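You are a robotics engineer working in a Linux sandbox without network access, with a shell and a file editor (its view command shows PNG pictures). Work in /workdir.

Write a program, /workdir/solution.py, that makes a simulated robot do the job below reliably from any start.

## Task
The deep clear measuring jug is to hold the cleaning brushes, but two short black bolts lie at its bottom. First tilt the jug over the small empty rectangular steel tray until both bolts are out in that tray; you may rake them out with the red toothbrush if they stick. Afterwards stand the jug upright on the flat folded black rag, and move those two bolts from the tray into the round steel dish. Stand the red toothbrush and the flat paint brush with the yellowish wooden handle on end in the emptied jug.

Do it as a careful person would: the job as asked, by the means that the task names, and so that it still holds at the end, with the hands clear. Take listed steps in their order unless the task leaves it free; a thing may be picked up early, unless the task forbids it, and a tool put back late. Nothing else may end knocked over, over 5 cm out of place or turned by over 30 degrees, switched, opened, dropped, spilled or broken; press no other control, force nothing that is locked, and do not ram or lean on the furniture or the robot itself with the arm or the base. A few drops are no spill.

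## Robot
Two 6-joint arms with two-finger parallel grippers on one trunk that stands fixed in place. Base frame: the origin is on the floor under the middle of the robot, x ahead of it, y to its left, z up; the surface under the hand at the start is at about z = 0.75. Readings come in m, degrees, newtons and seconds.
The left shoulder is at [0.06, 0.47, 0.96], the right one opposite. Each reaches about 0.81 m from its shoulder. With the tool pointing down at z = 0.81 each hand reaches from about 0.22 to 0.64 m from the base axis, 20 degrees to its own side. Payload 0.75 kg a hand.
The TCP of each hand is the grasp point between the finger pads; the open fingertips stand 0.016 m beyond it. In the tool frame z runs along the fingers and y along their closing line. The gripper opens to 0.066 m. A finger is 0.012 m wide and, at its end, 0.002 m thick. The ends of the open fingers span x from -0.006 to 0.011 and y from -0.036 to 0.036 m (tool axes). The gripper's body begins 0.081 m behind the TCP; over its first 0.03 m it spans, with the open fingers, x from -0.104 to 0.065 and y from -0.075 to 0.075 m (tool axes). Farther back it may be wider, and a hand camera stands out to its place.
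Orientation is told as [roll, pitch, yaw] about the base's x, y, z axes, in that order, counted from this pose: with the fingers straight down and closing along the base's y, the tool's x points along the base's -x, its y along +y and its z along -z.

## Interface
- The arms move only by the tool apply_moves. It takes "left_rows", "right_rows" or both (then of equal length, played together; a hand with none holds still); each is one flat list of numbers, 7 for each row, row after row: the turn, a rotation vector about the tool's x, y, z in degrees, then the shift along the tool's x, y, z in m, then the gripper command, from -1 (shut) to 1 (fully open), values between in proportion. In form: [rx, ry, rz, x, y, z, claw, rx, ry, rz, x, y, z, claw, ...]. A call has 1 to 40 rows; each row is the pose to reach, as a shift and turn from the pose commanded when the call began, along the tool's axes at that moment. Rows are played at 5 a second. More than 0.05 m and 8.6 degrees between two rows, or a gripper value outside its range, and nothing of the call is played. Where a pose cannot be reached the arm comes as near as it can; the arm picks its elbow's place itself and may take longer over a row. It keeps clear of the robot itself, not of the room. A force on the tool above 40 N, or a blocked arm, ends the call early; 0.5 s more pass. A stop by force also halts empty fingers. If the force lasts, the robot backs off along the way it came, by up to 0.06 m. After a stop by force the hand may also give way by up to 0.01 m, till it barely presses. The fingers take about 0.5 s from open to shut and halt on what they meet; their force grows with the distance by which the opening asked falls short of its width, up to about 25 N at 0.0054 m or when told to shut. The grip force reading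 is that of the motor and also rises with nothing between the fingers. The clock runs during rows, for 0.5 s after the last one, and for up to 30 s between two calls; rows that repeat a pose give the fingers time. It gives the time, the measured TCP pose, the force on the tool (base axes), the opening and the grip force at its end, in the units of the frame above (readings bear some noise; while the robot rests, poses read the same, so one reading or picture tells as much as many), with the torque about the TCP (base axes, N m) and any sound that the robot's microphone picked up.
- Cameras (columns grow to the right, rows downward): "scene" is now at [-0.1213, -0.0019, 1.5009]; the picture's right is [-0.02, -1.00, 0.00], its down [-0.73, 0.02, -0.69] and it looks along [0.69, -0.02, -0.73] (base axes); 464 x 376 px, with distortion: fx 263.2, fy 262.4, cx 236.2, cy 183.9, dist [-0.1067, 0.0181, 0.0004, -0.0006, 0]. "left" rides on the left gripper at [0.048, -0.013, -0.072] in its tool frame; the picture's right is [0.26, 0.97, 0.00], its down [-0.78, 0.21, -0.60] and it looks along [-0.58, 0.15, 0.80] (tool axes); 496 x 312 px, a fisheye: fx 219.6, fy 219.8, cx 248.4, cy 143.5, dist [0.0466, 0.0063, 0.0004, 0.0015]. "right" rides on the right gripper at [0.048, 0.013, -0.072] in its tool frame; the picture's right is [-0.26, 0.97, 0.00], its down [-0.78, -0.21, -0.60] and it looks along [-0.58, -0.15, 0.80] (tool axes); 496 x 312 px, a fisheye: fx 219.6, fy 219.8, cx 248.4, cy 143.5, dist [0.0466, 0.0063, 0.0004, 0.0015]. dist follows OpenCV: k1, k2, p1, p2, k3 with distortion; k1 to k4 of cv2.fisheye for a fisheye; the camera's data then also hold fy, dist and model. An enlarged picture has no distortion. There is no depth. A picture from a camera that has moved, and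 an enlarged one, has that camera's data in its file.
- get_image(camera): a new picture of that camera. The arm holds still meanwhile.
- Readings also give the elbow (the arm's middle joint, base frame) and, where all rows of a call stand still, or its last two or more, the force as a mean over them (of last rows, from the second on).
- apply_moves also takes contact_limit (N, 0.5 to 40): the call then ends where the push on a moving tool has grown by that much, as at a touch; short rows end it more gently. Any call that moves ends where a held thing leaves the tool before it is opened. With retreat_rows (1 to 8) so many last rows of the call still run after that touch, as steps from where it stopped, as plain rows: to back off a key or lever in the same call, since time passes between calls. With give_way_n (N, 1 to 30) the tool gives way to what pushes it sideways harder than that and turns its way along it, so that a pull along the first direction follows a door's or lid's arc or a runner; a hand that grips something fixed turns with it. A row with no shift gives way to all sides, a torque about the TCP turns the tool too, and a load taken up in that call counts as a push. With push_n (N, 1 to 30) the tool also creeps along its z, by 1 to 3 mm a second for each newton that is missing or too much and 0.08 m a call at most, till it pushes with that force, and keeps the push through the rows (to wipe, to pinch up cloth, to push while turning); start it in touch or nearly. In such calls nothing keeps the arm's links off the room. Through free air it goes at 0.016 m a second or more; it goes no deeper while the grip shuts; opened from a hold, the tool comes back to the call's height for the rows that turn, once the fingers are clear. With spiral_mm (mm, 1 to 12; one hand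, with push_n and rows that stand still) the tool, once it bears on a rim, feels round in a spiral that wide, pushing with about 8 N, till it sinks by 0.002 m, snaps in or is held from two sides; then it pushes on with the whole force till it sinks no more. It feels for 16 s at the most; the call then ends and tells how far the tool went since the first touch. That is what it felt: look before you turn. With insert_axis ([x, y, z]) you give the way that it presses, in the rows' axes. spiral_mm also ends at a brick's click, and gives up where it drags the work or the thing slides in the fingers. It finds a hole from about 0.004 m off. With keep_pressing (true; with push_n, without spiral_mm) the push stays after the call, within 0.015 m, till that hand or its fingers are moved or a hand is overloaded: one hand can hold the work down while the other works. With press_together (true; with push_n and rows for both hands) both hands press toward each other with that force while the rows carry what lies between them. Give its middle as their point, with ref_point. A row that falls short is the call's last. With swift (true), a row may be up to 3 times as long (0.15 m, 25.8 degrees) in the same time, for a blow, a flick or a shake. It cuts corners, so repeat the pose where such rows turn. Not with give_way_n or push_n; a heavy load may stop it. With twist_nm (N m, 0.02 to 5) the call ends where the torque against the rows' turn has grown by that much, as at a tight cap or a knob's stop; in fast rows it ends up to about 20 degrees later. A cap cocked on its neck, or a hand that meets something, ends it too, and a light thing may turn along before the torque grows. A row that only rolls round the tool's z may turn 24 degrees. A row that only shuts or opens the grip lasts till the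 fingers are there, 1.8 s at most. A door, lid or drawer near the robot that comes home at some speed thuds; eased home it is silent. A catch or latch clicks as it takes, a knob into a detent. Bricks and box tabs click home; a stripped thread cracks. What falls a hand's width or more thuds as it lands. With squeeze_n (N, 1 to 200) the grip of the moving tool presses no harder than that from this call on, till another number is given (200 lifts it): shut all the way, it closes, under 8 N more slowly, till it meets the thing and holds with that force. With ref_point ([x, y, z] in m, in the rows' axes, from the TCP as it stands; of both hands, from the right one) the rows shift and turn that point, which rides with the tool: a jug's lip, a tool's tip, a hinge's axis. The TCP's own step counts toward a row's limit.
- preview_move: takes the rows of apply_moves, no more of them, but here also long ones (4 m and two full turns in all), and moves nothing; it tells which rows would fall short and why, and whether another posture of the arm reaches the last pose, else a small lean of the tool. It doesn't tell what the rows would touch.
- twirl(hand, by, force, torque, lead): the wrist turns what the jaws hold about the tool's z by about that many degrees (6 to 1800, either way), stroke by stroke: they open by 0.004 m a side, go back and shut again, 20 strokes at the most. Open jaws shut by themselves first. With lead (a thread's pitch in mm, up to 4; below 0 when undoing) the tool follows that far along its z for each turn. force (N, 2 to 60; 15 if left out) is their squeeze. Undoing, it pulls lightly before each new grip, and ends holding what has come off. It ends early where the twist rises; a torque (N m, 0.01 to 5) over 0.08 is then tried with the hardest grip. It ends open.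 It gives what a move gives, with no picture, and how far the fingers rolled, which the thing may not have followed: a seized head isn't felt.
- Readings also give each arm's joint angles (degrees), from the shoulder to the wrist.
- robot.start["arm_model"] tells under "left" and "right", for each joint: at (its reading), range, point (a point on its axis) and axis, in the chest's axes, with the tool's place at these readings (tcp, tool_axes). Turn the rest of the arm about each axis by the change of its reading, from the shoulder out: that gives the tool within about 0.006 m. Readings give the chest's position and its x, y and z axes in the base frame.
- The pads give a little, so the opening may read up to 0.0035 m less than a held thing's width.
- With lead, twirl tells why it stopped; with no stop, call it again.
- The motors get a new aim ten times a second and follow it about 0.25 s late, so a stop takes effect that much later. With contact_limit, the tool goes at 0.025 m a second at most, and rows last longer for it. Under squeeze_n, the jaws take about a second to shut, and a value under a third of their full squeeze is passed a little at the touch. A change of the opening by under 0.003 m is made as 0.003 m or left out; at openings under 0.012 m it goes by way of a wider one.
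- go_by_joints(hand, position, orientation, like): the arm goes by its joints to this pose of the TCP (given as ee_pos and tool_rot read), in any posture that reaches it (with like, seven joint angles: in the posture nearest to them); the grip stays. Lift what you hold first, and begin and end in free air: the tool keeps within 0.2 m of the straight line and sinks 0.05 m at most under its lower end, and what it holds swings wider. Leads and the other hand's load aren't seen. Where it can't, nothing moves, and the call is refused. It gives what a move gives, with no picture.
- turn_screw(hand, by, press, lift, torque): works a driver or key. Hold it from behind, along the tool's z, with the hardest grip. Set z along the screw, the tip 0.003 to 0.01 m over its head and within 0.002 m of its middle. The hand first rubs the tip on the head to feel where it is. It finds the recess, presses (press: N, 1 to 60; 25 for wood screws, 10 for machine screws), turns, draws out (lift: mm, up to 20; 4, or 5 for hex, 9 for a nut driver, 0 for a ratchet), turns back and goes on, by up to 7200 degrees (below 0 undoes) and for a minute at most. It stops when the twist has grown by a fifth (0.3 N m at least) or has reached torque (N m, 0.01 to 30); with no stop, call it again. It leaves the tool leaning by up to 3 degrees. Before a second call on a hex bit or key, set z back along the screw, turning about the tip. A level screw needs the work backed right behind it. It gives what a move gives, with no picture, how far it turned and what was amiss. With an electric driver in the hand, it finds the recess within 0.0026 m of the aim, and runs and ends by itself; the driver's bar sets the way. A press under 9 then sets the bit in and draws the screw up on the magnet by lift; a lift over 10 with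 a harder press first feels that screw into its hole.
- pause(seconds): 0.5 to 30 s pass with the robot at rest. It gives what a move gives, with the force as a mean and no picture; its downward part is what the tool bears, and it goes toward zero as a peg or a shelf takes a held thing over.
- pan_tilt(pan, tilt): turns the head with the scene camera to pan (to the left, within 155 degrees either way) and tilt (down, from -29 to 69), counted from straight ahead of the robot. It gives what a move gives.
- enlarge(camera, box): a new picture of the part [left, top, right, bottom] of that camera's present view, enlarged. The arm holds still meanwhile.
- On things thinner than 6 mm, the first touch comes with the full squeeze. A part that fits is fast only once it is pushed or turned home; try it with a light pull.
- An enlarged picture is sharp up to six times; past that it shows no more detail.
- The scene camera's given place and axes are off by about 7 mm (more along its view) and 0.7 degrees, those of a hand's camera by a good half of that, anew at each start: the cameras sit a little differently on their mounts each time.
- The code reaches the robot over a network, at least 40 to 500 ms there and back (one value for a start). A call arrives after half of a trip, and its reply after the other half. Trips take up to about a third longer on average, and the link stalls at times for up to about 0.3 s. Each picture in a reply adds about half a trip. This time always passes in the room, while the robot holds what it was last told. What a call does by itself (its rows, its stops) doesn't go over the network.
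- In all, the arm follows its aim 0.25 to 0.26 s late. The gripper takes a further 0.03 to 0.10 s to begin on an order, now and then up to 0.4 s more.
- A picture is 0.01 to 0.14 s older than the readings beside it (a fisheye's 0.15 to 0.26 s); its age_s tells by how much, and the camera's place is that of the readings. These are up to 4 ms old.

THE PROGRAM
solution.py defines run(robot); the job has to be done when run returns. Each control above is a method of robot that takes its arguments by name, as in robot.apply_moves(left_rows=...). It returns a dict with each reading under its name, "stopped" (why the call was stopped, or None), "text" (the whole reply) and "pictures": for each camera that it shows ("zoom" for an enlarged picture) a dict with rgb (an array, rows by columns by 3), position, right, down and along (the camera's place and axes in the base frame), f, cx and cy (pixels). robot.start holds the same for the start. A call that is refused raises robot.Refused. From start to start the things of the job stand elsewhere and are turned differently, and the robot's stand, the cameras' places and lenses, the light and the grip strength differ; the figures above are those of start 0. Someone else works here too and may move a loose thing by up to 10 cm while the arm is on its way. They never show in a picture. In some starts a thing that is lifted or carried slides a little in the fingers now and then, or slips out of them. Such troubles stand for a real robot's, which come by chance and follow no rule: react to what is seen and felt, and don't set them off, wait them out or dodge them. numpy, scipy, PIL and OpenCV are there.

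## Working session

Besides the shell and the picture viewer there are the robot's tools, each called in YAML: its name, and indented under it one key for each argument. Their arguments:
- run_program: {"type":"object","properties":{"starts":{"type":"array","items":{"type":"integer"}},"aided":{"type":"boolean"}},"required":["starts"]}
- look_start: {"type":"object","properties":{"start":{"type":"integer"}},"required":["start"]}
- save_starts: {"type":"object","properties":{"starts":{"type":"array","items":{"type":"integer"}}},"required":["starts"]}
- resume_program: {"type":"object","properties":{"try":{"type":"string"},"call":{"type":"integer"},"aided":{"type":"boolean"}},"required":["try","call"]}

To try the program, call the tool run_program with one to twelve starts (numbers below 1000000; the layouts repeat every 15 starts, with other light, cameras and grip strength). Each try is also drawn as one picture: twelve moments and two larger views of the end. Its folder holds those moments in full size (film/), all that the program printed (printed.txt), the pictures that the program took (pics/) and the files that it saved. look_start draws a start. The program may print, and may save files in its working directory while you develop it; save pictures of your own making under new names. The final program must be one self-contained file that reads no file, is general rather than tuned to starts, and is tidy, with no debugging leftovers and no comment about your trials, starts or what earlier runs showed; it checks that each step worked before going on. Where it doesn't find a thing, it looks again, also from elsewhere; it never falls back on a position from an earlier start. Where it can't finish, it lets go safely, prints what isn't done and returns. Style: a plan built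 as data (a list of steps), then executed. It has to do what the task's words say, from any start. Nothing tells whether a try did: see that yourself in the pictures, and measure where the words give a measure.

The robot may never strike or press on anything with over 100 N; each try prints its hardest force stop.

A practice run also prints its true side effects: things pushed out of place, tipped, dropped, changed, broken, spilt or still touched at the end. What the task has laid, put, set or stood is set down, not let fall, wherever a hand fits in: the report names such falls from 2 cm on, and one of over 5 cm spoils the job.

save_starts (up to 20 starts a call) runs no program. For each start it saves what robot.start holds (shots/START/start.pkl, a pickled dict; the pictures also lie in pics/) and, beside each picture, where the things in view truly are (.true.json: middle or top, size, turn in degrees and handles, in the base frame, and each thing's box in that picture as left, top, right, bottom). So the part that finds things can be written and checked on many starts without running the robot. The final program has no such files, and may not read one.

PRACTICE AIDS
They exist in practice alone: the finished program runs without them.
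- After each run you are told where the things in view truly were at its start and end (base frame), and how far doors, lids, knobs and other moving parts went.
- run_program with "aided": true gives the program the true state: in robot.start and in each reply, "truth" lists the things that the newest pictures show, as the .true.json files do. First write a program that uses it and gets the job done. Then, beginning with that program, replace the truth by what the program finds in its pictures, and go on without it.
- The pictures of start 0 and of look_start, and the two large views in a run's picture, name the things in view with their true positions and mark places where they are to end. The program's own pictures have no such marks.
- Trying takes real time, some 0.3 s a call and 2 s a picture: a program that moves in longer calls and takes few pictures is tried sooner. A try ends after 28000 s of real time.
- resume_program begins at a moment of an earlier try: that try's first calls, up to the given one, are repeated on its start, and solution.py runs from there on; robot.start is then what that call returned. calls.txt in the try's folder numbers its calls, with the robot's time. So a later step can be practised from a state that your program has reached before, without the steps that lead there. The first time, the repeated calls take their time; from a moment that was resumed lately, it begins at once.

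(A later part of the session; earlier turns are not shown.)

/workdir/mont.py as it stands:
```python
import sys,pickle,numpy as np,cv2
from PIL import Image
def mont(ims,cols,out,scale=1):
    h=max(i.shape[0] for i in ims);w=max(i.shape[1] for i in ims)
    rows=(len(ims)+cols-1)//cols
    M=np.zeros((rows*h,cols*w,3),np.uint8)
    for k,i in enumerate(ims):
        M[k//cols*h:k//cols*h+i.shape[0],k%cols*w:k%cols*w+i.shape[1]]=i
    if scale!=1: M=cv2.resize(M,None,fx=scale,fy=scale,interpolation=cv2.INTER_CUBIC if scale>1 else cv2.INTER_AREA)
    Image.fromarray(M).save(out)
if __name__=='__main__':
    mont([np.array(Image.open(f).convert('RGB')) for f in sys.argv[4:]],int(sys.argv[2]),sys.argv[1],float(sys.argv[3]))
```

```bash
cd /workdir && cat src/25_things.py
```

```text
# ---------------------------------------------------------------- what the things look like

# Each probe compares a colour measure at one point of a thing with that at two points beside it.
Probes = namedtuple("Probes", "points tint full weight")
BRIGHT, RED, WOOD, EDGE, DARK, PALE = range(6)
TINTS = np.r_[np.eye(4), -np.eye(4)[[BRIGHT, WOOD]]].astype(np.float32)


def probes(here, sides, z, tint, full, weight):
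    """Probes at points given in mm, with the offsets of their two neighbours."""
    here = np.array(here, float)
    flat = np.stack([here, here + sides[0], here + sides[1]], 1)
    ones = np.ones(len(here))
    return Probes(np.dstack([flat, z * np.ones(flat.shape[:2])]) * 1e-3, (ones * tint).astype(int),
                  ones * full, ones * weight / len(here))


def loop_probes(corners, count, offsets, *rest):
    """Probes round an anticlockwise outline; the three offsets count outward from it."""
    closed = np.array([*corners, corners[0]], float)
    marks = np.r_[0, np.cumsum(np.linalg.norm(np.diff(closed, axis=0), axis=1))]
    at = (np.arange(count) + 0.5) * marks[-1] / count
    here, ahead, behind = (np.stack([np.interp(at + d, marks, c) for c in closed.T], 1) for d in (0, 1, -1))
    out = unit(ahead - behind)[:, ::-1] * [1, -1]
    return probes(here + offsets[0] * out, [(o - offsets[0]) * out for o in offsets[1:]], *rest)


def bar_probes(start, end, width, *rest):
    """Probes along the x axis that look to both sides of it."""
    return probes([[x, 0] for x in np.linspace(start, end, 5)], ([0, width], [0, -width]), *rest)


def joined(*parts, share=1.0):
    whole = Probes(*(np.concatenate(field) for field in zip(*parts)))
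    return whole._replace(weight=share * whole.weight / whole.weight.sum())


def ring(radius, count=72):
    angles = np.linspace(0, 2 * np.pi, count, endpoint=False)
    return np.reshape(radius, (-1, 1)) * np.stack([np.cos(angles), np.sin(angles)], 1)


def mirrored(*side):
    """The anticlockwise outline of a thing with this half width at each x."""
    return [(x, -y) for x, y in side] + list(side[::-1])


def rounded_box(half_x, half_y, radius):
    arc = ring(radius, 32) @ about_z(5.6)[:2, :2].T
    return arc + np.sign(arc) * [half_x - radius, half_y - radius]


# The jug's x axis points to its spout, that of a brush to its bristles, that of the rag to its wide part.
JUG_HEIGHT, JUG_FLOOR, JUG_LIP = 0.1445, 0.003, np.array([0.0702, 0.0, 0.1445])
JUG_RIM = ring(58.8 + 11.4 * np.exp(-(wrap(np.arange(0, 360, 5)) / 17.5) ** 2))
RAG_OUTLINE = ((-33, 3), (-30, 24), (-97, 53), (-137, 25), (-97, -22), (-44, -26), (-31, -44), (5, -47),
               (38, -64), (76, -58), (96, -38), (130, -13), (138, 27), (126, 63), (58, 61))
RAG_MIDDLE = np.array([0.057, 0.0, 0.0])
BRUSHES = {"toothbrush": (-0.082, 0.081), "paint brush": (-0.075, 0.076)}       # x of the two ends
BRUSH_MIDDLE = 0.0045                       # the height of a brush's middle line
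# the outline and the height of what other things can rest on
FLOORS = {"tray": (rounded_box(120, 81, 16), 0.002), "dish": (ring(58), 0.012), "rag": (RAG_OUTLINE, 0.006),
          "jug": (ring(48), JUG_FLOOR)}


def scale_probes():
    """Probes on the red strokes and figures of the jug's scale."""
    heights = np.array([19.5, 35, 51, 65.5, 80, 93.5, 107, 120])[:, None]
    strokes, figures = ((50 + 0.06 * heights) * heading(azimuth)[:2] for azimuth in (71.3, 102))
    return joined(probes(strokes, (0, 0), heights + [0, 4, -4], RED, 0.08, 1),
                  probes(strokes, (0, 6 * heading(-19)[:2]), heights + [0, 4, 0], RED, 0.08, 1),
                  probes(figures[1::2], (0, 0), heights[1::2] + [0, 8, -8], RED, 0.08, 0.5), share=1.2)


def bolt_probes(angle):
    """Probes on a bolt whose axis makes this angle with the line of sight, in the plane across that line."""
    cosine, sine = heading(angle)[:2]
    ys = np.array([0, 2, 3.5, 3.6, 5, 5.8])
    shank, head = (cosine * np.sqrt(np.maximum(radius ** 2 - ys ** 2, 0)) for radius in (3.5, 5.8))
    tip = np.minimum(6.5 * sine - head, np.where(ys <= 3.5, -11.5 * sine - shank, np.inf))
    outline = mirrored(*zip(tip, ys), *zip((11.5 * sine + head)[::-1], ys[::-1]))
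    return joined(loop_probes(outline, 40, (-1.2, 1.2, 2.0), 0, DARK, 0.4, 4),
                  bar_probes(-9 * sine, 4 * sine, 8, 0, DARK, 0.6, 1), bar_probes(-9 * sine, 2 * sine, 8, 0, EDGE, 0.7, 1))


STANDING_ENOUGH = 0.45                      # the least score of a brush that is seen in the jug
BOLT_ASPECTS = np.array([bolt_probes(angle).points for angle in range(91)])
BOLT_PROBES, BOLT_PITCH, BOLT_ENOUGH = bolt_probes(90), 0.0015, 0.7
# a bolt's middle and axis as it lies on its side and as it stands on its head
BOLT_STANCES = (lying(0, 0, 0, 0.006), Pose([0, 0, 0.0115], about_y(90)))


# probes, the yaws worth trying, the step of the search and the least score of a find
Kind = namedtuple("Kind", "probes yaws step enough")
KINDS = {
    "jug": Kind(joined(loop_probes(JUG_RIM, 60, (0, -2.5, 2.5), 144.5, BRIGHT, 0.06, 2),
                       loop_probes(JUG_RIM, 30, (0, -5, 5), 144.5, EDGE, 0.4, 1),
                       loop_probes(ring(48), 20, (0, -3, 3), 3, BRIGHT, 0.04, 0.8), scale_probes()),
                np.arange(0, 360, 24), 0.0015, 0.23),
    "tray": Kind(joined(loop_probes(rounded_box(140.5, 102.5, 35), 40, (-3, 4, 7), 33, BRIGHT, 0.3, 2),
                        loop_probes(rounded_box(140.5, 102.5, 35), 20, (-6, -15, -17), 33, BRIGHT, 0.3, 1)),
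                 np.arange(-88, 90, 4), 0.003, 0.62),
    "dish": Kind(joined(loop_probes(ring(73.5), 48, (0, -8, 7), 40, EDGE, 0.5, 4),
                        loop_probes(ring(35), 12, (0, 60, 60), 12, BRIGHT, 0.3, 1)),
                 np.zeros(1), 0.0015, 0.5),
    "rag": Kind(joined(loop_probes(RAG_OUTLINE, 50, (-5, 7, 7), 6, DARK, 0.5, 1)), np.arange(0, 360, 6), 0.004, 0.6),
    "toothbrush": Kind(joined(bar_probes(-60, -30, 10, 7, RED, 0.35, 2),
                              loop_probes(mirrored((-64, 5.3), (-26, 5.3)), 16, (-1.5, 2, 2), 6, RED, 0.6, 2),
                              bar_probes(-15, 45, 9, 7, RED, 0.07, 1), bar_probes(-15, 45, 8, 7, BRIGHT, 0.2, 1),
                              bar_probes(-15, 45, 4.5, 7, RED, 0.1, 0.7),
                              probes([[46, 0]], ([16, 0], [26, 0]), 7, BRIGHT, 0.3, 0.5)),
                       np.arange(0, 360, 5), 0.002, 0.56),
    "paint brush": Kind(joined(bar_probes(-36, -4, 10.5, 7, WOOD, 0.12, 0.7), bar_probes(46, 66, 22, 7, WOOD, 0.12, 0.7),
                               loop_probes(mirrored((-45, 8), (-8, 5.5), (13, 12.5)), 28, (-1.5, 2, 2), 7, WOOD, 0.2, 4),
                               loop_probes(mirrored((-45, 8), (-8, 5.5), (13, 12.5), (39, 13)), 20, (-1.5, 2, 2), 7, BRIGHT, 0.3, 1.5),
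                               bar_probes(19, 36, 17, 8, BRIGHT, 0.3, 1),
                               probes([[18, 5], [18, -5], [34, 6], [34, -6]], ([-24, 0], [28, 0]), 9, PALE, 0.1, 2),
                               probes([[-51, 0], [-58, 0], [-65, 0]], ([25, 0], [25, 0]), 8, PALE, 0.12, 1),
                               probes([[-41, 3], [-41, -3], [9, 6], [9, -6]], [[[-8, 0]] * 2 + [[8, 0]] * 2] * 2, 9, WOOD, 0.12, 2)),
                        np.arange(0, 360, 5), 0.002, 0.56)}


# ---------------------------------------------------------------- finding them

Bolt = namedtuple("Bolt", "score pose stance")


def vote(samples, full):
    """What probes say from their three samples in a view, up to one; not a number where they are hidden."""
    return np.maximum(np.tanh((samples[0] - np.maximum(samples[1], samples[2])) / full), -0.3)


def votes(view, model, places, axes):
    points = model.points.reshape(-1, 3 * len(model.tint), 3) @ np.swapaxes(axes, 1, 2) + places[:, None]
    colours = pick_pixels(view.colours, view.project(points), border=np.nan).reshape(len(places), -1, 3, 4)
    return vote(np.einsum("pnkc,nc->kpn", colours, TINTS[model.tint]), model.full)


def likeness(views, model, places, axes):
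    """The sum of what speaks for a thing at each of many poses."""
    return sum(np.nan_to_num(votes(view, model, places, axes)) @ model.weight for view in views)


def rating(views, model, pose, least_share=0.7):
    """How well the best view shows a thing at the pose, up to one. A part of it may be hidden."""
    cast = [votes(view, model, pose.p[None], pose.R[None])[0] for view in views]
    return max(np.nan_to_num(said) @ model.weight / max(np.isfinite(said) @ model.weight, least_share) for said in cast)


def share_seen(views, model, pose):
    return max(view.shows(pose(model.points)).all(1) @ model.weight for view in views)


def refine(score, pose, shift, swing, about=np.zeros(3), first=1000, caution=0.0):
    """The pose nearby with the best score, a function of places and axes.

    Shift and swing give the doubt along and about the pose's own axes, in m and degrees. Caution is
    what a change by that much has to gain.
    """
    chance = np.random.default_rng(0)
    free = np.r_[shift, swing] > 0
    doubt = np.r_[shift, swing][free]
    middle, spread = np.zeros(free.sum()), np.diag(doubt ** 2)

    def placed(changes):
        full = np.zeros((len(changes), 6))
        full[:, free] = changes
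        turns = Rotation.from_rotvec(full[:, 3:], degrees=True).as_matrix()
        return pose(full[:, :3] + about - turns @ about), pose.R @ turns

    best = middle[None]
    for share in (1, 2, 3, 4, 4, 4):
        changes = np.r_[best, chance.multivariate_normal(middle, spread, first // share)]
        best = changes[np.argsort(caution * ((changes / doubt) ** 2).sum(1) - score(*placed(changes)))[:12]]
        middle, spread = best.mean(0), 1.5 * np.cov(best.T) + 0.05 * spread
    return Pose(*placed(best[:1]))[0]


def score_map(views, kind, grid, z, yaws):
    """For each cell of the grid the best likeness of an upright thing there."""
    level = np.ptp(kind.probes.points[..., 2], axis=1) == 0
    model, step = Probes(*(field[level] for field in kind.probes)), grid.step
    edge = int(np.abs(model.points[..., :2]).max() * 1.5 / step) + 1
    wide = Grid((grid.xs[0] - edge * step, grid.xs[-1] + (edge + 0.5) * step,
                 grid.ys[0] - edge * step, grid.ys[-1] + (edge + 0.5) * step), step)
    keys = list(zip(model.points[:, 0, 2], model.tint))
    flats = [{(height, tint): pick_pixels(view.colours @ TINTS[tint], view.project(wide.points(z + height)), border=np.nan)
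              for height, tint in set(keys)} for view in views]
    rows, columns = grid.shape
    best = np.full(grid.shape, -1.0, np.float32)
    for yaw in yaws:
        cells = np.round((model.points @ about_z(yaw).T)[..., :2] / step).astype(int) + edge
        total = np.zeros(grid.shape, np.float32)
        for flat, (key, three, full, weight) in itertools.product(flats, zip(keys, cells, model.full, model.weight)):
            said = vote([flat[key][i:i + rows, j:j + columns] for i, j in three], np.float32(full))
            total += np.float32(weight) * np.where(said == said, said, 0)
        best = np.maximum(best, total)
    return best


def peaks(scores, count, apart):
    """Row and column of the highest scores that lie more than so many cells apart."""
    scores = scores.copy()
    for _ in range(count):
        row, column = np.unravel_index(scores.argmax(), scores.shape)
        scores[max(row - apart, 0):row + apart + 1, max(column - apart, 0):column + apart + 1] = -1.0
        yield row, column


def search(views, name, grid, z=TABLE, yaw=0.0, swing=180.0, count=3):
    """The likeliest pose of an upright thing within the grid and within the swing from a yaw."""
    kind = KINDS[name]
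    scores = score_map(views, kind, grid, z, yaw + kind.yaws[np.abs(wrap(kind.yaws)) <= swing])
    has_yaw = len(kind.yaws) > 1
    turns = np.array([about_z(yaw + by) for by in (np.arange(-swing, swing, 2) if has_yaw else [0])])
    score, found = functools.partial(likeness, views, kind.probes), []
    for row, column in peaks(scores, count, 4):
        place = at_height(grid.place(row, column), z)
        axes = turns[score(np.tile(place, (len(turns), 1)), turns).argmax()]
        found.append(refine(score, Pose(place, axes), (grid.step, grid.step, 0), (0, 0, 2.5 * has_yaw)))
    found = stacked(found)
    return found[score(found.p, found.R).argmax()]


def bolt_likeness(view, stance, places, axes):
    """How well the view shows a bolt in this stance at each of many poses, up to one."""
    bolts = Pose(places, axes) @ stance
    sight, axis = unit(bolts.p - view.pose.p), bolts.R[..., 0]
    across = unit(np.cross(sight, axis))
    angles = np.round(np.degrees(np.arccos(np.minimum(np.abs((sight * axis).sum(1)), 1)))).astype(int)
    model = BOLT_PROBES._replace(points=BOLT_ASPECTS[angles])
    return likeness([view], model, bolts.p, np.stack([np.cross(across, sight), across, sight], -1))


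def thread_seen(view, bolt):
    """Up to one if the shank shows the stripes of a thread, which a shadow or a stain lacks."""
    along = np.arange(-0.0105, 0.0045, 0.00025)
    lines = np.linspace(-0.002, 0.002, 5)[:, None, None] * unit(np.cross(bolt.p - view.pose.p, bolt.R[:, 0]))
    grey = pick_pixels(view.log_grey, view.project(bolt.p + along[:, None] * bolt.R[:, 0] + lines))
    stripes = (grey - cv2.blur(grey, (9, 1))) * np.hanning(len(along))
    waves = np.exp(2j * np.pi * along[:, None] / (BOLT_PITCH * np.array([1.0, 0.8, 1.3])))
    strength = 4 * np.abs(stripes @ waves).mean(0) / len(along)
    return math.tanh(max(0.0, strength[0] - strength[1:].mean()) / 0.012)


def dark_spots(view, grid, z):
    """How much darker than their surroundings patches of a bolt's width are; zero where that is unknown."""
    grey, known = view.flatten(view.log_grey, grid, z + 0.006)
    grey = blur(np.where(known > 0, grey, np.float32(0)), 0.0007 / grid.step)
    return blur(known * cv2.morphologyEx(grey, cv2.MORPH_BLACKHAT, disc(round(0.009 / grid.step))), 0.002 / grid.step)


def fit_bolt(view, place, stance):
    """The bolt in this stance that fits the view best near the place."""
    score = functools.partial(bolt_likeness, view, stance)
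    shifts, yaws = np.arange(-0.009, 0.01, 0.002), range(0, 360, 15) if stance.tilt < 1 else [0]
    places = place + [[dx, dy, 0.0] for dx in shifts for dy in shifts]
    tries = Pose(np.repeat(places, len(yaws), 0), np.tile([about_z(yaw) for yaw in yaws], (len(places), 1, 1)))
    pose = refine(score, tries[score(tries.p, tries.R).argmax()], (0.001, 0.001, 0), (0, 0, 8), first=200)
    return Bolt(score(pose.p[None], pose.R[None])[0] + 0.35 * thread_seen(view, pose @ stance), pose, stance)


def bolts_apart(*pair):
    one, other = ((bolt.pose @ bolt.stance)(np.linspace([-0.008, 0, 0], [0.009, 0, 0], 9)) for bolt in pair)
    return np.linalg.norm(one[:, None] - other, axis=-1).min() > 0.0055


def find_bolts(view, grid, z, allowed=True):
    """What may be bolts on the level z."""
    spots = dark_spots(view, grid, z) * allowed
    return [fit_bolt(view, at_height(grid.place(*cell), z), stance) for cell in peaks(spots, 6, round(0.009 / grid.step))
            if spots[cell] > 0.12 for stance in BOLT_STANCES]


def sure_bolts(candidates):
    """The clear and distinct ones among the candidates, the clearest first."""
    bolts = []
    for bolt in sorted(candidates, key=lambda bolt: -bolt.score):
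        if bolt.score >= BOLT_ENOUGH and all(bolts_apart(bolt, other) for other in bolts):
            bolts.append(bolt)
    return bolts


def facing(view, places, axes):
    """Places and axes of brushes on these middle lines that have their upper side turned to the camera."""
    along = axes[..., 0]
    across = unit(np.cross(view.pose.p - places, along))
    up = np.cross(along, across)
    return places - BRUSH_MIDDLE * up, np.stack([along, across, up], -1)


def find_standing(views, name, jug):
    """The pose of a brush on its bristles in the jug that fits the views best, and how well the best one shows it."""
    def scores(places, axes):
        return np.array([likeness([view], KINDS[name].probes, *facing(view, places, axes)) for view in views])

    chance, count = np.random.default_rng(0), 20000
    feet, tops = (jug(np.c_[radius * np.sqrt(chance.random((count, 1))) * unit(chance.normal(size=(count, 2))),
                            np.full(count, z)]) for radius, z in ((0.045, JUG_FLOOR), (0.075, JUG_HEIGHT)))
    down = unit(feet - tops)
    across = unit(np.cross([1.0, 0.0, 0.0], down))
    lines = Pose(feet - BRUSHES[name][1] * down, np.stack([down, across, np.cross(down, across)], -1))
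    line = lines[scores(lines.p, lines.R).sum(0).argmax()]
    line = refine(lambda *poses: scores(*poses).sum(0), line, (0.002, 0.002, 0.002), (0, 2, 2), caution=0.005)
    each = scores(line.p[None], line.R[None])
    return Pose(*facing(views[each.argmax()], line.p, line.R)), each.max()
```

```bash
cd /workdir && cat src/20_views.py src/40_calibration.py
```

```text
# ---------------------------------------------------------------- pictures

class Grid:
    """A level raster: rows run along x, columns along y."""

    def __init__(self, bounds, step):
        self.step = step
        self.xs = np.arange(bounds[0], bounds[1], step)
        self.ys = np.arange(bounds[2], bounds[3], step)
        self.shape = (len(self.xs), len(self.ys))

    @classmethod
    def around(cls, centre, radius, step):
        return cls((centre[0] - radius, centre[0] + radius, centre[1] - radius, centre[1] + radius), step)

    def points(self, z):
        x, y = np.meshgrid(self.xs, self.ys, indexing="ij")
        return np.stack([x, y, np.full_like(x, z)], -1)

    def place(self, row, column):
        return np.stack([self.xs[0] + row * self.step, self.ys[0] + column * self.step], -1)


class View:
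    """A picture with the pose of its camera; `free` marks the pixels that show the room."""

    def __init__(self, picture, pose=None):
        self.picture = picture
        self.rgb = np.ascontiguousarray(picture["rgb"])
        axes = np.array([picture[k] for k in ("right", "down", "along")], float).T
        self.pose = pose or Pose(picture["position"], Rotation.from_matrix(axes).as_matrix())
        self.focal = np.array([picture["f"], picture.get("fy", picture["f"])], float)
        self.centre = np.array([picture["cx"], picture["cy"]], float)
        self.lens = picture.get("model")
        self.free = np.zeros(self.rgb.shape[:2], np.uint8)
        self.free[2:-2, 2:-2] = 1
        if self.lens == "fisheye":
            v, u = np.indices(self.free.shape)
            self.free[np.hypot(u - self.centre[0], v - self.centre[1]) > 0.48 * self.free.shape[1]] = 0

    @property
    def log_grey(self):
        return np.log(self.rgb.mean(2, dtype=np.float32) + 8)

    def colours(self):
        """Brightness, redness, the yellow of wood, and edges; not a number where the room is hidden."""
        red, green, blue = np.moveaxis(np.log(self.rgb.astype(np.float32) + 12), -1, 0)
        grey = (red + green + blue) / 3
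        yellow = green - blue - np.median((green - blue)[self.free > 0])
        edges = np.log(blur(np.hypot(*np.gradient(blur(grey, 0.7))), 1.0) + 0.008)
        colours = np.dstack([grey, blur(red - green, 0.7), blur(np.minimum(np.minimum(yellow, 0.3), 1.1 - yellow), 0.8), edges])
        colours[self.free == 0] = np.nan
        return colours

    def project(self, points):
        x, y, z = np.moveaxis((np.asarray(points, float) - self.pose.p) @ self.pose.R, -1, 0)
        if self.lens == "fisheye":
            r = np.hypot(x, y) + 1e-12
            t = np.arctan2(r, z)
            gain = t * np.polyval([*self.picture["dist"][::-1], 1.0], t * t) / r
            u, v = gain * x, gain * y
        else:
            u, v = x / np.maximum(z, 1e-3), y / np.maximum(z, 1e-3)
            if self.lens:
                k1, k2, p1, p2, k3 = self.picture["dist"]
                r2 = u * u + v * v
                gain = np.polyval([k3, k2, k1, 1.0], r2)
                u, v = (u * gain + 2 * p1 * u * v + p2 * (r2 + 2 * u * u),
                        v * gain + 2 * p2 * u * v + p1 * (r2 + 2 * v * v))
        return np.stack([u, v], -1) * self.focal + self.centre

    def hide(self, points):
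        """Marks the pixels behind a convex body as unknown."""
        ahead = points[(points - self.pose.p) @ self.pose.R[:, 2] > 0.01]
        if len(ahead) > 2:
            hull = cv2.convexHull(np.clip(self.project(ahead), -9000, 9000).astype(np.int32))
            cv2.fillConvexPoly(self.free, hull, 0)
            cv2.polylines(self.free, [hull], True, 0, 5)

    def without(self, points):
        view = View(self.picture, self.pose)
        view.free = self.free.copy()
        view.hide(points)
        return view

    def shows(self, points):
        return pick_pixels(self.free, self.project(points), cv2.INTER_NEAREST) > 0

    def flatten(self, image, grid, z):
        """The image as seen from above on the level z, and where that is known."""
        pixels = self.project(grid.points(z))
        return pick_pixels(image, pixels), pick_pixels(self.free, pixels, cv2.INTER_NEAREST)

    def box(self, points):
        """The part of this picture that holds the points, or None if they lie outside it."""
        pixels = self.project(points).reshape(-1, 2)
        size = np.array(self.free.shape[::-1])
        low, high = np.clip(pixels.min(0), 0, size - 1), np.clip(pixels.max(0), 0, size - 1)
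        return [int(v) for v in (*low, *np.ceil(high))] if (high - low).min() > 8 else None


def pick_pixels(image, pixels, how=cv2.INTER_LINEAR, border=0):
    """Values of an image at an array of pixel positions."""
    shape = pixels.shape[:-1]
    flat = np.clip(pixels, -1e4, 1e4).astype(np.float32).reshape(-1, shape[-1] if shape else 1, 2)
    return cv2.remap(image, flat, None, how, borderValue=(border,) * 4).reshape(shape + image.shape[2:])


def blur(image, sigma):
    return cv2.GaussianBlur(image, (0, 0), sigma)


def blur_within(image, mask, sigma):
    return blur(image * mask, sigma) / (blur(mask, sigma) + 1e-6)


def disc(radius):
    return cv2.getStructuringElement(cv2.MORPH_ELLIPSE, (2 * radius + 1, 2 * radius + 1))


def meet_level(origin, rays, z=TABLE):
    return origin + rays * ((z - origin[2]) / rays[..., 2])[..., None]


def mosaic(views, step=0.001):
    """Joins views from one place into one that looks straight down on the bench."""
    grid, eye = Grid((BENCH[0], BENCH[1] + 0.1, *BENCH[2:]), step), views[0].pose.p
    total, weight = 0.0, 1e-6
    for view in views:
        inside = view.flatten(cv2.distanceTransform(view.free, cv2.DIST_L2, 3), grid, TABLE)[0][..., None]
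        total, weight = total + inside * view.flatten(view.rgb, grid, TABLE)[0], weight + inside
    joined = View(dict(rgb=(total / weight).astype(np.uint8), position=eye, right=[0, 1, 0], down=[1, 0, 0],
                       along=-UP, f=(eye[2] - TABLE) / step, cx=(eye[1] - grid.ys[0]) / step,
                       cy=(eye[0] - grid.xs[0]) / step))
    joined.free &= weight[..., 0] > 1
    return joined


# ---------------------------------------------------------------- calibration

Shot = namedtuple("Shot", "arm angles read view")
SCENE_SPREAD = np.array([6, 6, 7, 0.5, 0.5, 0.5])
ARM_SPREAD = np.array([0.5, 0.5, 0.5, 2.5, 2.5, 3.0, 4, 4, 4, 4, 4, 4, 0.3, 0.3, 0.3])
GRAIN_GRID = Grid(BENCH, 0.0015)


def fingertip_edges(opening):
    """Points on the outline of both fingertips, and the outline's direction, in tool axes."""
    points, directions = [], []
    for side in (-1, 1):
        near, far = np.array([[0.0094, side * opening / 2, 0.016], [-0.0011, side * opening / 2, 0.016]])
        for start, way, shares in ((near, [0.15, side * 0.6, -1], np.linspace(0.003, 0.02, 8)),
                                   (near, far - near, np.linspace(0.2, 0.8, 8)),
                                   (far, [-0.18, 0, -1], np.linspace(0.003, 0.025, 8))):
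            points += [start + share * np.array(way) for share in shares]
            directions += [unit(way)] * len(shares)
    return np.array(points), np.array(directions)


def image_normals(view, points, directions):
    pixels = view.project(points)
    along = unit(view.project(points + 1e-4 * directions) - pixels)
    return pixels, np.stack([-along[..., 1], along[..., 0]], -1)


def find_camera_shift(shots, opening):
    """How far the hand camera sits off its given place, in mm, judged by the fingertips in its view."""
    grey = blur(np.percentile([s.view.log_grey for s in shots], 80, axis=0).astype(np.float32), 0.7)
    view = View(shots[0].view.picture, shots[0].read.inverse() @ shots[0].view.pose)
    points, directions = fingertip_edges(opening)

    def steps(shifts, offsets):
        pixels, normals = image_normals(view, points - 1e-3 * shifts[:, None], directions)
        there = pixels[:, :, None] + offsets[:, None] * normals[:, :, None]
        ahead, behind = (pick_pixels(grey, (there + s * normals[:, :, None]).reshape(len(shifts), -1, 2))
                         for s in (1.0, -1.0))
        return pixels, normals, np.abs(ahead - behind).reshape(there.shape[:3])

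    trials = np.array(list(itertools.product(np.arange(-14, 14.1), np.arange(-14, 14.1), np.arange(-15, 16, 1.5))))
    shift = trials[np.minimum(steps(trials, np.zeros(1))[2], 0.4).sum((1, 2)).argmax()]
    offsets = np.arange(-3, 3.01, 0.1)
    for _ in range(2):
        pixels, normals, strength = (a[0] for a in steps(shift[None], offsets))
        edge = pixels + offsets[strength.argmax(1), None] * normals
        shift = least_squares(lambda s: ((view.project(points - 1e-3 * s) - edge) * normals).sum(1),
                              shift, loss="soft_l1", f_scale=0.5).x
    return shift


def bench_grain(view):
    """The fine mottle of the bare bench as seen from above, with strong edges left out."""
    grid = GRAIN_GRID
    grey, known = view.flatten(view.log_grey, grid, TABLE)
    way = grid.points(TABLE) - view.pose.p
    known &= (way ** 2).sum(2) / (view.pose.p[2] - TABLE) < 0.0045 * view.focal[0]
    known &= grey > np.log(45.0)
    mask = known.astype(np.float32)
    rough = np.abs(blur_within(grey, mask, 1.2) - blur_within(grey, mask, 4)) > 0.06
    edges = cv2.morphologyEx(rough.astype(np.uint8) & known, cv2.MORPH_OPEN, np.ones((2, 2), np.uint8))
    mask *= 1 - cv2.dilate(edges, disc(3))
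    grain = blur_within(grey, mask, 1.2) - blur_within(grey, mask, 4)
    return grain / np.sqrt(blur_within(grain * grain, mask, 4) + 0.004 ** 2) * mask, mask


def grain_map(views):
    total, weight = 0.0, 1e-6
    for view in views:
        grain, mask = bench_grain(view)
        total, weight = total + grain * mask, weight + mask
    return (total / weight).astype(np.float32)


def match_grain(bench, view, reach):
    """Pairs of a ray of the view, in camera axes, and the point of the bench map that it shows."""
    half = 14
    grain, mask = bench_grain(view)
    cover = cv2.blur(mask, (2 * half + 1, 2 * half + 1))
    edge, pairs = half + reach, []
    for i, j in itertools.product(*(range(edge, n - edge, 11) for n in grain.shape)):
        if cover[i, j] < 0.7:
            continue
        fit = cv2.matchTemplate(bench[i - edge:i + edge + 1, j - edge:j + edge + 1],
                                grain[i - half:i + half + 1, j - half:j + half + 1], cv2.TM_CCOEFF_NORMED)
        _, best, _, (b, a) = cv2.minMaxLoc(fit)
        if best > 0.45 and 0 < a < 2 * reach and 0 < b < 2 * reach:
            da = (fit[a + 1, b] - fit[a - 1, b]) / (4 * best - 2 * (fit[a + 1, b] + fit[a - 1, b]) + 1e-9)
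            db = (fit[a, b + 1] - fit[a, b - 1]) / (4 * best - 2 * (fit[a, b + 1] + fit[a, b - 1]) + 1e-9)
            pairs.append([i, j, i + a + da - reach, j + b + db - reach])
    pairs = np.array(pairs).reshape(-1, 4)
    seen, mapped = (np.c_[GRAIN_GRID.place(*pairs[:, k:k + 2].T), np.full(len(pairs), TABLE)] for k in (0, 2))
    return (seen - view.pose.p) @ view.pose.R, mapped


def adjusted(pose, change):
    """A pose shifted by three mm values and turned by three degree values."""
    return Pose(pose.p + change[:3] * 1e-3, turn(change[3:6]) @ pose.R)


def agreeing_pairs(pose, rays, mapped):
    """Keeps the largest set of pairs that one small correction of the camera pose explains."""
    def misses(change):
        camera = adjusted(pose, change)
        return (meet_level(camera.p, rays @ camera.R.T) - mapped)[:, :2] * 1e3

    if len(rays) < 15:
        return rays[:0], mapped[:0]
    spread = np.array([15, 15, 15, 3, 3, 4.0])
    first = misses(np.zeros(6))
    slope = np.stack([(misses(0.01 * axis) - first) / 0.01 for axis in np.eye(6)], -1)
    chance, guesses = np.random.default_rng(0), []
    for _ in range(600):
        three = chance.choice(len(rays), 3, replace=False)
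        guesses.append(np.linalg.lstsq(np.r_[slope[three].reshape(6, 6), np.diag(1 / spread)],
                                       np.r_[-first[three].ravel(), np.zeros(6)], rcond=None)[0])
    change = max(guesses, key=lambda g: np.exp(-((first + slope @ g) ** 2).sum(1) / 10).sum())
    for limit in (6.0, 3.5, 2.5):
        good = np.linalg.norm(misses(change), axis=1) < limit
        change = least_squares(lambda c: np.r_[misses(c)[good].ravel(), c / spread], change).x
    good &= good.sum() >= 15
    return rays[good], mapped[good]


def calibrate(scene_views, shots, camera_shifts):
    """Errors of the head camera and of each arm that make all pictures of the bench agree.

    Returns them with the number of pairs in each shot that they explain.
    """
    bench, eye = grain_map(scene_views), scene_views[0].pose
    blocks = {name: slice(6 + 15 * k, 21 + 15 * k) for k, name in enumerate(HANDS)}
    spread, expected = np.r_[SCENE_SPREAD, ARM_SPREAD, ARM_SPREAD], np.zeros(36)
    for name, shift in camera_shifts.items():
        expected[blocks[name]][9:12], spread[blocks[name]][9:12] = shift, 0.7

    def camera(shot, x):
        return shot.arm.camera_pose(shot.angles, shot.read, shot.view.pose, x[blocks[shot.arm.name]])

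    def on_map(shot, x):
        return eye @ adjusted(eye, x[:6]).inverse() @ camera(shot, x)

    def misses(shot, rays, mapped, x):
        hand, head = camera(shot, x), adjusted(eye, x[:6])
        there = meet_level(head.p, (mapped - eye.p) @ eye.R @ head.R.T)
        return (meet_level(hand.p, rays @ hand.R.T) - there)[:, :2] * 1e3

    def cost(x, pairs, softness):
        parts = [(x - expected) / spread]
        for shot, (rays, mapped) in zip(shots, pairs):
            miss = misses(shot, rays, mapped, x)
            damped = miss / np.sqrt(1 + (miss ** 2).sum(1, keepdims=True) / softness ** 2)
            parts.append(damped.ravel() * 4 / math.sqrt(len(rays) + 30))
        return np.concatenate(parts)

    x = expected.copy()
    for reach in (40, 10, 6):
        views = [View(shot.view.picture, on_map(shot, x)) for shot in shots]
        pairs = [agreeing_pairs(view.pose, *match_grain(bench, view, reach)) for view in views]
        for softness in (30.0, 6.0, 2.0) if reach > 10 else (2.0,):
            x = least_squares(cost, x, args=(pairs, softness), x_scale=spread, ftol=1e-5).x
    support = [int((np.linalg.norm(misses(shot, *pair, x), axis=1) < 3.0).sum()) for shot, pair in zip(shots, pairs)]
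    return x[:6], {name: x[block] for name, block in blocks.items()}, support
```

```bash
cd /workdir && cat dev/hook.py && ls runs | tail -15 && ls runs/021_start32 && grep -n "reach\|short\|body" runs/021_start*/out.txt | cut -c1-330 | head -50
```

```text
# ---- development only
import pickle as _pk, time as _time
_LOG=[]
np.set_printoptions(suppress=True,linewidth=200,precision=3)
_call=Rig.call
def _logged(self,control,**a):
    r=_call(self,control,**a); _logged.n+=1
    if control in('apply_moves','go_by_joints'):
        for h in HANDS:
            if h+'_rows' in a or a.get('hand')==h:
                arm=self.arms[h]; P=arm.pose
                print(f"  #{_logged.n} t={r['clock']} {h[0]} n={len(a.get(h+'_rows',[]))//7} p={P.p.round(4)} z={P.R[:,2].round(2)} q={arm.angles.round()} w={r[h+'_gripper_width']} gf={r[h+'_finger_force']} F={r[h+'_ft_force']}",
                      *[l for l in r['text'].split('\n') if not l.startswith(('left_','right_','chest','head','clock','left joints','right joints'))])
    if r.get('pictures'):
        cam=a['camera']; pic=next(iter(r['pictures'].values())); e=self.eye(cam)
        _LOG.append(dict(n=_logged.n,cam=cam,pic=pic,eye=(e.p,e.R),truth=r.get('truth'),tag=_logged.tag,
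                         read={k:v for k,v in self.reading.items() if k not in('pictures','truth','text')},
                         errors={h:x.errors.copy() for h,x in self.arms.items()},head=self.head_error.copy()))
    return r
_logged.n=0; _logged.tag=''
Rig.call=_logged
_calibrate=calibrate
def calibrate(views,shots,shifts):
    t=_time.process_time(); out=_calibrate(views,shots,shifts)
    print('shifts',shifts,'\nhead',out[0].round(2),'\nright',out[1]['right'].round(2),'\nleft',out[1]['left'].round(2),'\nsupport',out[2],'cpu',round(_time.process_time()-t,1))
    return out
def _save(): _pk.dump(_LOG,open('log.pkl','wb'))
import builtins as _b
_out=None
def print(*a,**k):
    global _out
    if _out is None: _out=open('out.txt','w')
    _b.print(*a,**k,file=_out,flush=True)
020_start5
020_start8
020_start9
021_start21
021_start22
021_start23
021_start24
021_start25
021_start26
021_start27
021_start28
021_start31
021_start32
021_start33
021_start34
calls.txt
film
film.png
log.pkl
out.txt
pics
printed.txt
solution.py
runs/021_start27/out.txt:315:While trying to stand the paint brush in the jug: the right hand cannot reach [0.39 0.01 1.05].
runs/021_start32/out.txt:346:  #284 t=577.4 l n=4 p=[ 0.273 -0.185  0.777] z=[ 0.01 -0.73 -0.69] q=[ 70.  60.  60.  37.  20. -57.] w=0.032 gf=0.0 F=[-8.0, 20.3, 8.0] left hand out of reach, approached as far as the arm can: row 3 (row 3: the arm would meet the robot's body; short by 0.004 m and 0.0 degrees)
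runs/021_start32/out.txt:349:  #287 t=580.7 l n=2 p=[ 0.276 -0.189  0.777] z=[ 0.01 -0.73 -0.68] q=[ 70.  61.  58.  36.  20. -56.] w=0.032 gf=0.1 F=[-7.0, 17.4, 6.7] left hand out of reach, approached as far as the arm can: row 1 (row 1: the arm would meet the robot's body; short by 0.005 m and 0.0 degrees)
runs/021_start32/out.txt:350:  #288 t=581.8 l n=4 p=[ 0.275 -0.19   0.777] z=[ 0.01 -0.74 -0.68] q=[ 70.  61.  58.  37.  20. -57.] w=0.032 gf=0.1 F=[-6.1, 12.6, 6.0] left hand out of reach, approached as far as the arm can: row 2 (row 2: the arm would meet the robot's body; short by 0.011 m and 0.0 degrees)
runs/021_start32/out.txt:382:  #312 t=628.8 l n=4 p=[ 0.273 -0.181  0.784] z=[ 0.01 -0.73 -0.69] q=[ 70.  58.  62.  38.  20. -59.] w=0.032 gf=0.0 F=[1.4, -4.1, 0.9] left hand out of reach, approached as far as the arm can: row 2 (row 2: the arm would meet the robot's body; short by 0.003 m and 1.0 degrees)
runs/021_start32/out.txt:383:  #313 t=629.8 l n=4 p=[ 0.273 -0.181  0.783] z=[ 0.   -0.73 -0.69] q=[ 70.  58.  62.  38.  20. -59.] w=0.032 gf=0.0 F=[1.4, -4.2, 2.2] left hand out of reach, approached as far as the arm can: row 1 (row 1: the arm would meet the robot's body; short by 0.006 m and 1.0 degrees)
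runs/021_start32/out.txt:384:  #314 t=630.7 l n=4 p=[ 0.271 -0.18   0.781] z=[ 0.   -0.72 -0.69] q=[ 70.  58.  62.  38.  20. -59.] w=0.032 gf=0.1 F=[5.8, -12.6, -0.5] left hand out of reach, approached as far as the arm can: row 1 (row 1: the arm would meet the robot's body; short by 0.005 m and 0.0 degrees)
runs/021_start32/out.txt:385:  #315 t=631.6 l n=6 p=[ 0.271 -0.179  0.781] z=[ 0.   -0.72 -0.69] q=[ 70.  58.  62.  38.  20. -59.] w=0.032 gf=0.1 F=[4.5, -10.6, 0.2] left hand out of reach, approached as far as the arm can: row 1 (row 1: the arm would meet the robot's body; short by 0.004 m and 1.0 degrees)
runs/021_start32/out.txt:386:  #316 t=632.6 l n=10 p=[ 0.271 -0.18   0.781] z=[ 0.   -0.72 -0.69] q=[ 70.  58.  62.  38.  20. -59.] w=0.032 gf=0.1 F=[4.9, -9.5, -0.4] left hand out of reach, approached as far as the arm can: row 1 (row 1: the arm would meet the robot's body; short by 0.006 m and 0.0 degrees)
runs/021_start32/out.txt:392:  #319 t=636.5 l n=9 p=[ 0.271 -0.179  0.78 ] z=[ 0.   -0.72 -0.69] q=[ 70.  58.  62.  38.  20. -60.] w=0.032 gf=0.1 F=[3.5, -7.3, -1.1] left hand out of reach, approached as far as the arm can: row 1 (row 1: the arm would meet the robot's body; short by 0.005 m and 0.0 degrees)
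runs/021_start34/out.txt:362:While trying to stand the paint brush in the jug: the right hand cannot reach [ 0.39 -0.05  0.99].
```

```bash
cd /workdir && cat dev/data.py && grep -n "stand_brush paint" -A70 runs/021_start32/out.txt | cut -c1-260 | head -120
```

```text
import sys,pickle,glob; sys.path.insert(0,'/workdir'); sys.path.insert(0,'/workdir/dev')
from sol import *
from mont import mont
np.set_printoptions(suppress=True,linewidth=200,precision=3)
SURV=['runs/007_start0']+[f'runs/008_start{s}' for s in (2,3,5,6,7,8,10,11,13)]
def log(run): return pickle.load(open(f'/workdir/{run}/log.pkl','rb'))
def survey(run):
    L=log(run); given=View(L[0]['pic']).pose
    head=next((e['head'] for e in L if np.any(e['head'])),np.zeros(6))
    eye=adjusted(given,head)
    return [View(e['pic'],eye) for e in L[1:7]], L[0]['truth']
def view_of(e): return View(e['pic'],Pose(*e['eye']))
def up(im): return np.ascontiguousarray(im[::-1,::-1])
def rect(view,pose,ra,rb,res,grid=0.01,gain=1,A=(1,0,0),B=(0,1,0),lab=2):
    a=np.arange(ra[0],ra[1],res); b=np.arange(rb[1],rb[0],-res)
    P=pose(a[None,:,None]*np.array(A)+b[:,None,None]*np.array(B))
    im=pick_pixels(view.rgb,view.project(P),cv2.INTER_CUBIC)
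    if gain!=1:
        m=np.median(im[im.sum(2)>0]); im=np.clip((im.astype(float)-m)*gain+128,0,255).astype(np.uint8)
    im=np.ascontiguousarray(im)
    if grid:
        for x in np.arange(np.ceil(ra[0]/grid),ra[1]/grid):
            px=int(round((x*grid-ra[0])/res))
            if x%lab==0: cv2.putText(im,str(int(round(x*grid*1000))),(px-8,10),0,0.35,(255,255,0))
            for y in np.arange(np.ceil(rb[0]/grid),rb[1]/grid):
                py=int(round((rb[1]-y*grid)/res)); cv2.circle(im,(px,py),1,(0,255,0) if x and y else (255,0,0),-1)
                if y%lab==0: cv2.putText(im,str(int(round(y*grid*1000))),(0,py+4),0,0.35,(255,255,0))
    return im
def true(T,name):
    return [t for t in T if t['name']==name]
def draw(v,pts,scale=2,c=(255,0,0),im=None,r=1):
    if im is None: im=cv2.resize(v.rgb,None,fx=scale,fy=scale,interpolation=cv2.INTER_CUBIC)
    for u in v.project(pts):
        if np.abs(u).max()<5000: cv2.circle(im,tuple(np.round((u+0.5)*scale-0.5).astype(int)),r,c,-1)
    return im
def boost(v,g=2.5):
    v2=View(dict(v.picture),v.pose); m=np.median(v.rgb); v2.rgb=np.clip((v.rgb.astype(float)-m)*g+128,0,255).astype(np.uint8); return v2
def fake_arms():
    class R: reading=pickle.load(open('/workdir/shots/0/start.pkl','rb'))
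    return {h:Arm(R,h) for h in HANDS}
def view_of(e):
    v=View(e['pic'],Pose(*e['eye']))
    if 'free' in e: v.free=np.unpackbits(e['free'])[:v.free.size].reshape(v.free.shape).copy()
    return v
def find_run(p): return sorted(glob.glob(f'/workdir/runs/{p}*'),key=len)[0][9:]
NAMES={'jug':'measuring jug','tray':'small steel tray','dish':'steel parts dish','rag':'folded dark rag','toothbrush':'old toothbrush','paint brush':'parts brush','bolt':'short bolt'}
def true_pose(t,n):
    c=np.array(t['centre']); y=t['yaw']
    if n=='jug': c=c-0.015*heading(y); y+=180
    if n=='tray': y+=90
    return lying(c[0],c[1],y)
import os
def offset(run):
    """calibrated minus true, as a function of place"""
    f=f'/workdir/{run}/off.pkl'
    if not os.path.exists(f):
        v,T=survey(run); m=mosaic(v); A=[];B=[]
        for n in('tray','dish','rag'):
            t=true_pose(true(T,NAMES[n])[0],n); p=search([m],n,Grid.around(t.p,0.025,KINDS[n].step),count=1); A.append(t.p[:2]); B.append(p.p[:2])
        pickle.dump((np.array(A),np.array(B)),open(f,'wb'))
    A,B=pickle.load(open(f,'rb')); return np.r_[(B-A).mean(0),0]
_S=pickle.load(open('/workdir/shots/0/start.pkl','rb'))
def add_free(e):
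    if 'free' in e: return
    class F(Rig):
        def __init__(s):
            s.reading=dict(_S); s.reading.update(e['read']); s.arms={h:Arm(s,h) for h in HANDS}
            for h in HANDS: s.arms[h].errors=e['errors'][h]
        def picture(s,*a): return e['pic']
        def eye(s,*a): return Pose(*e['eye'])
    e['free']=np.packbits(F().look(e['cam']).free)
```

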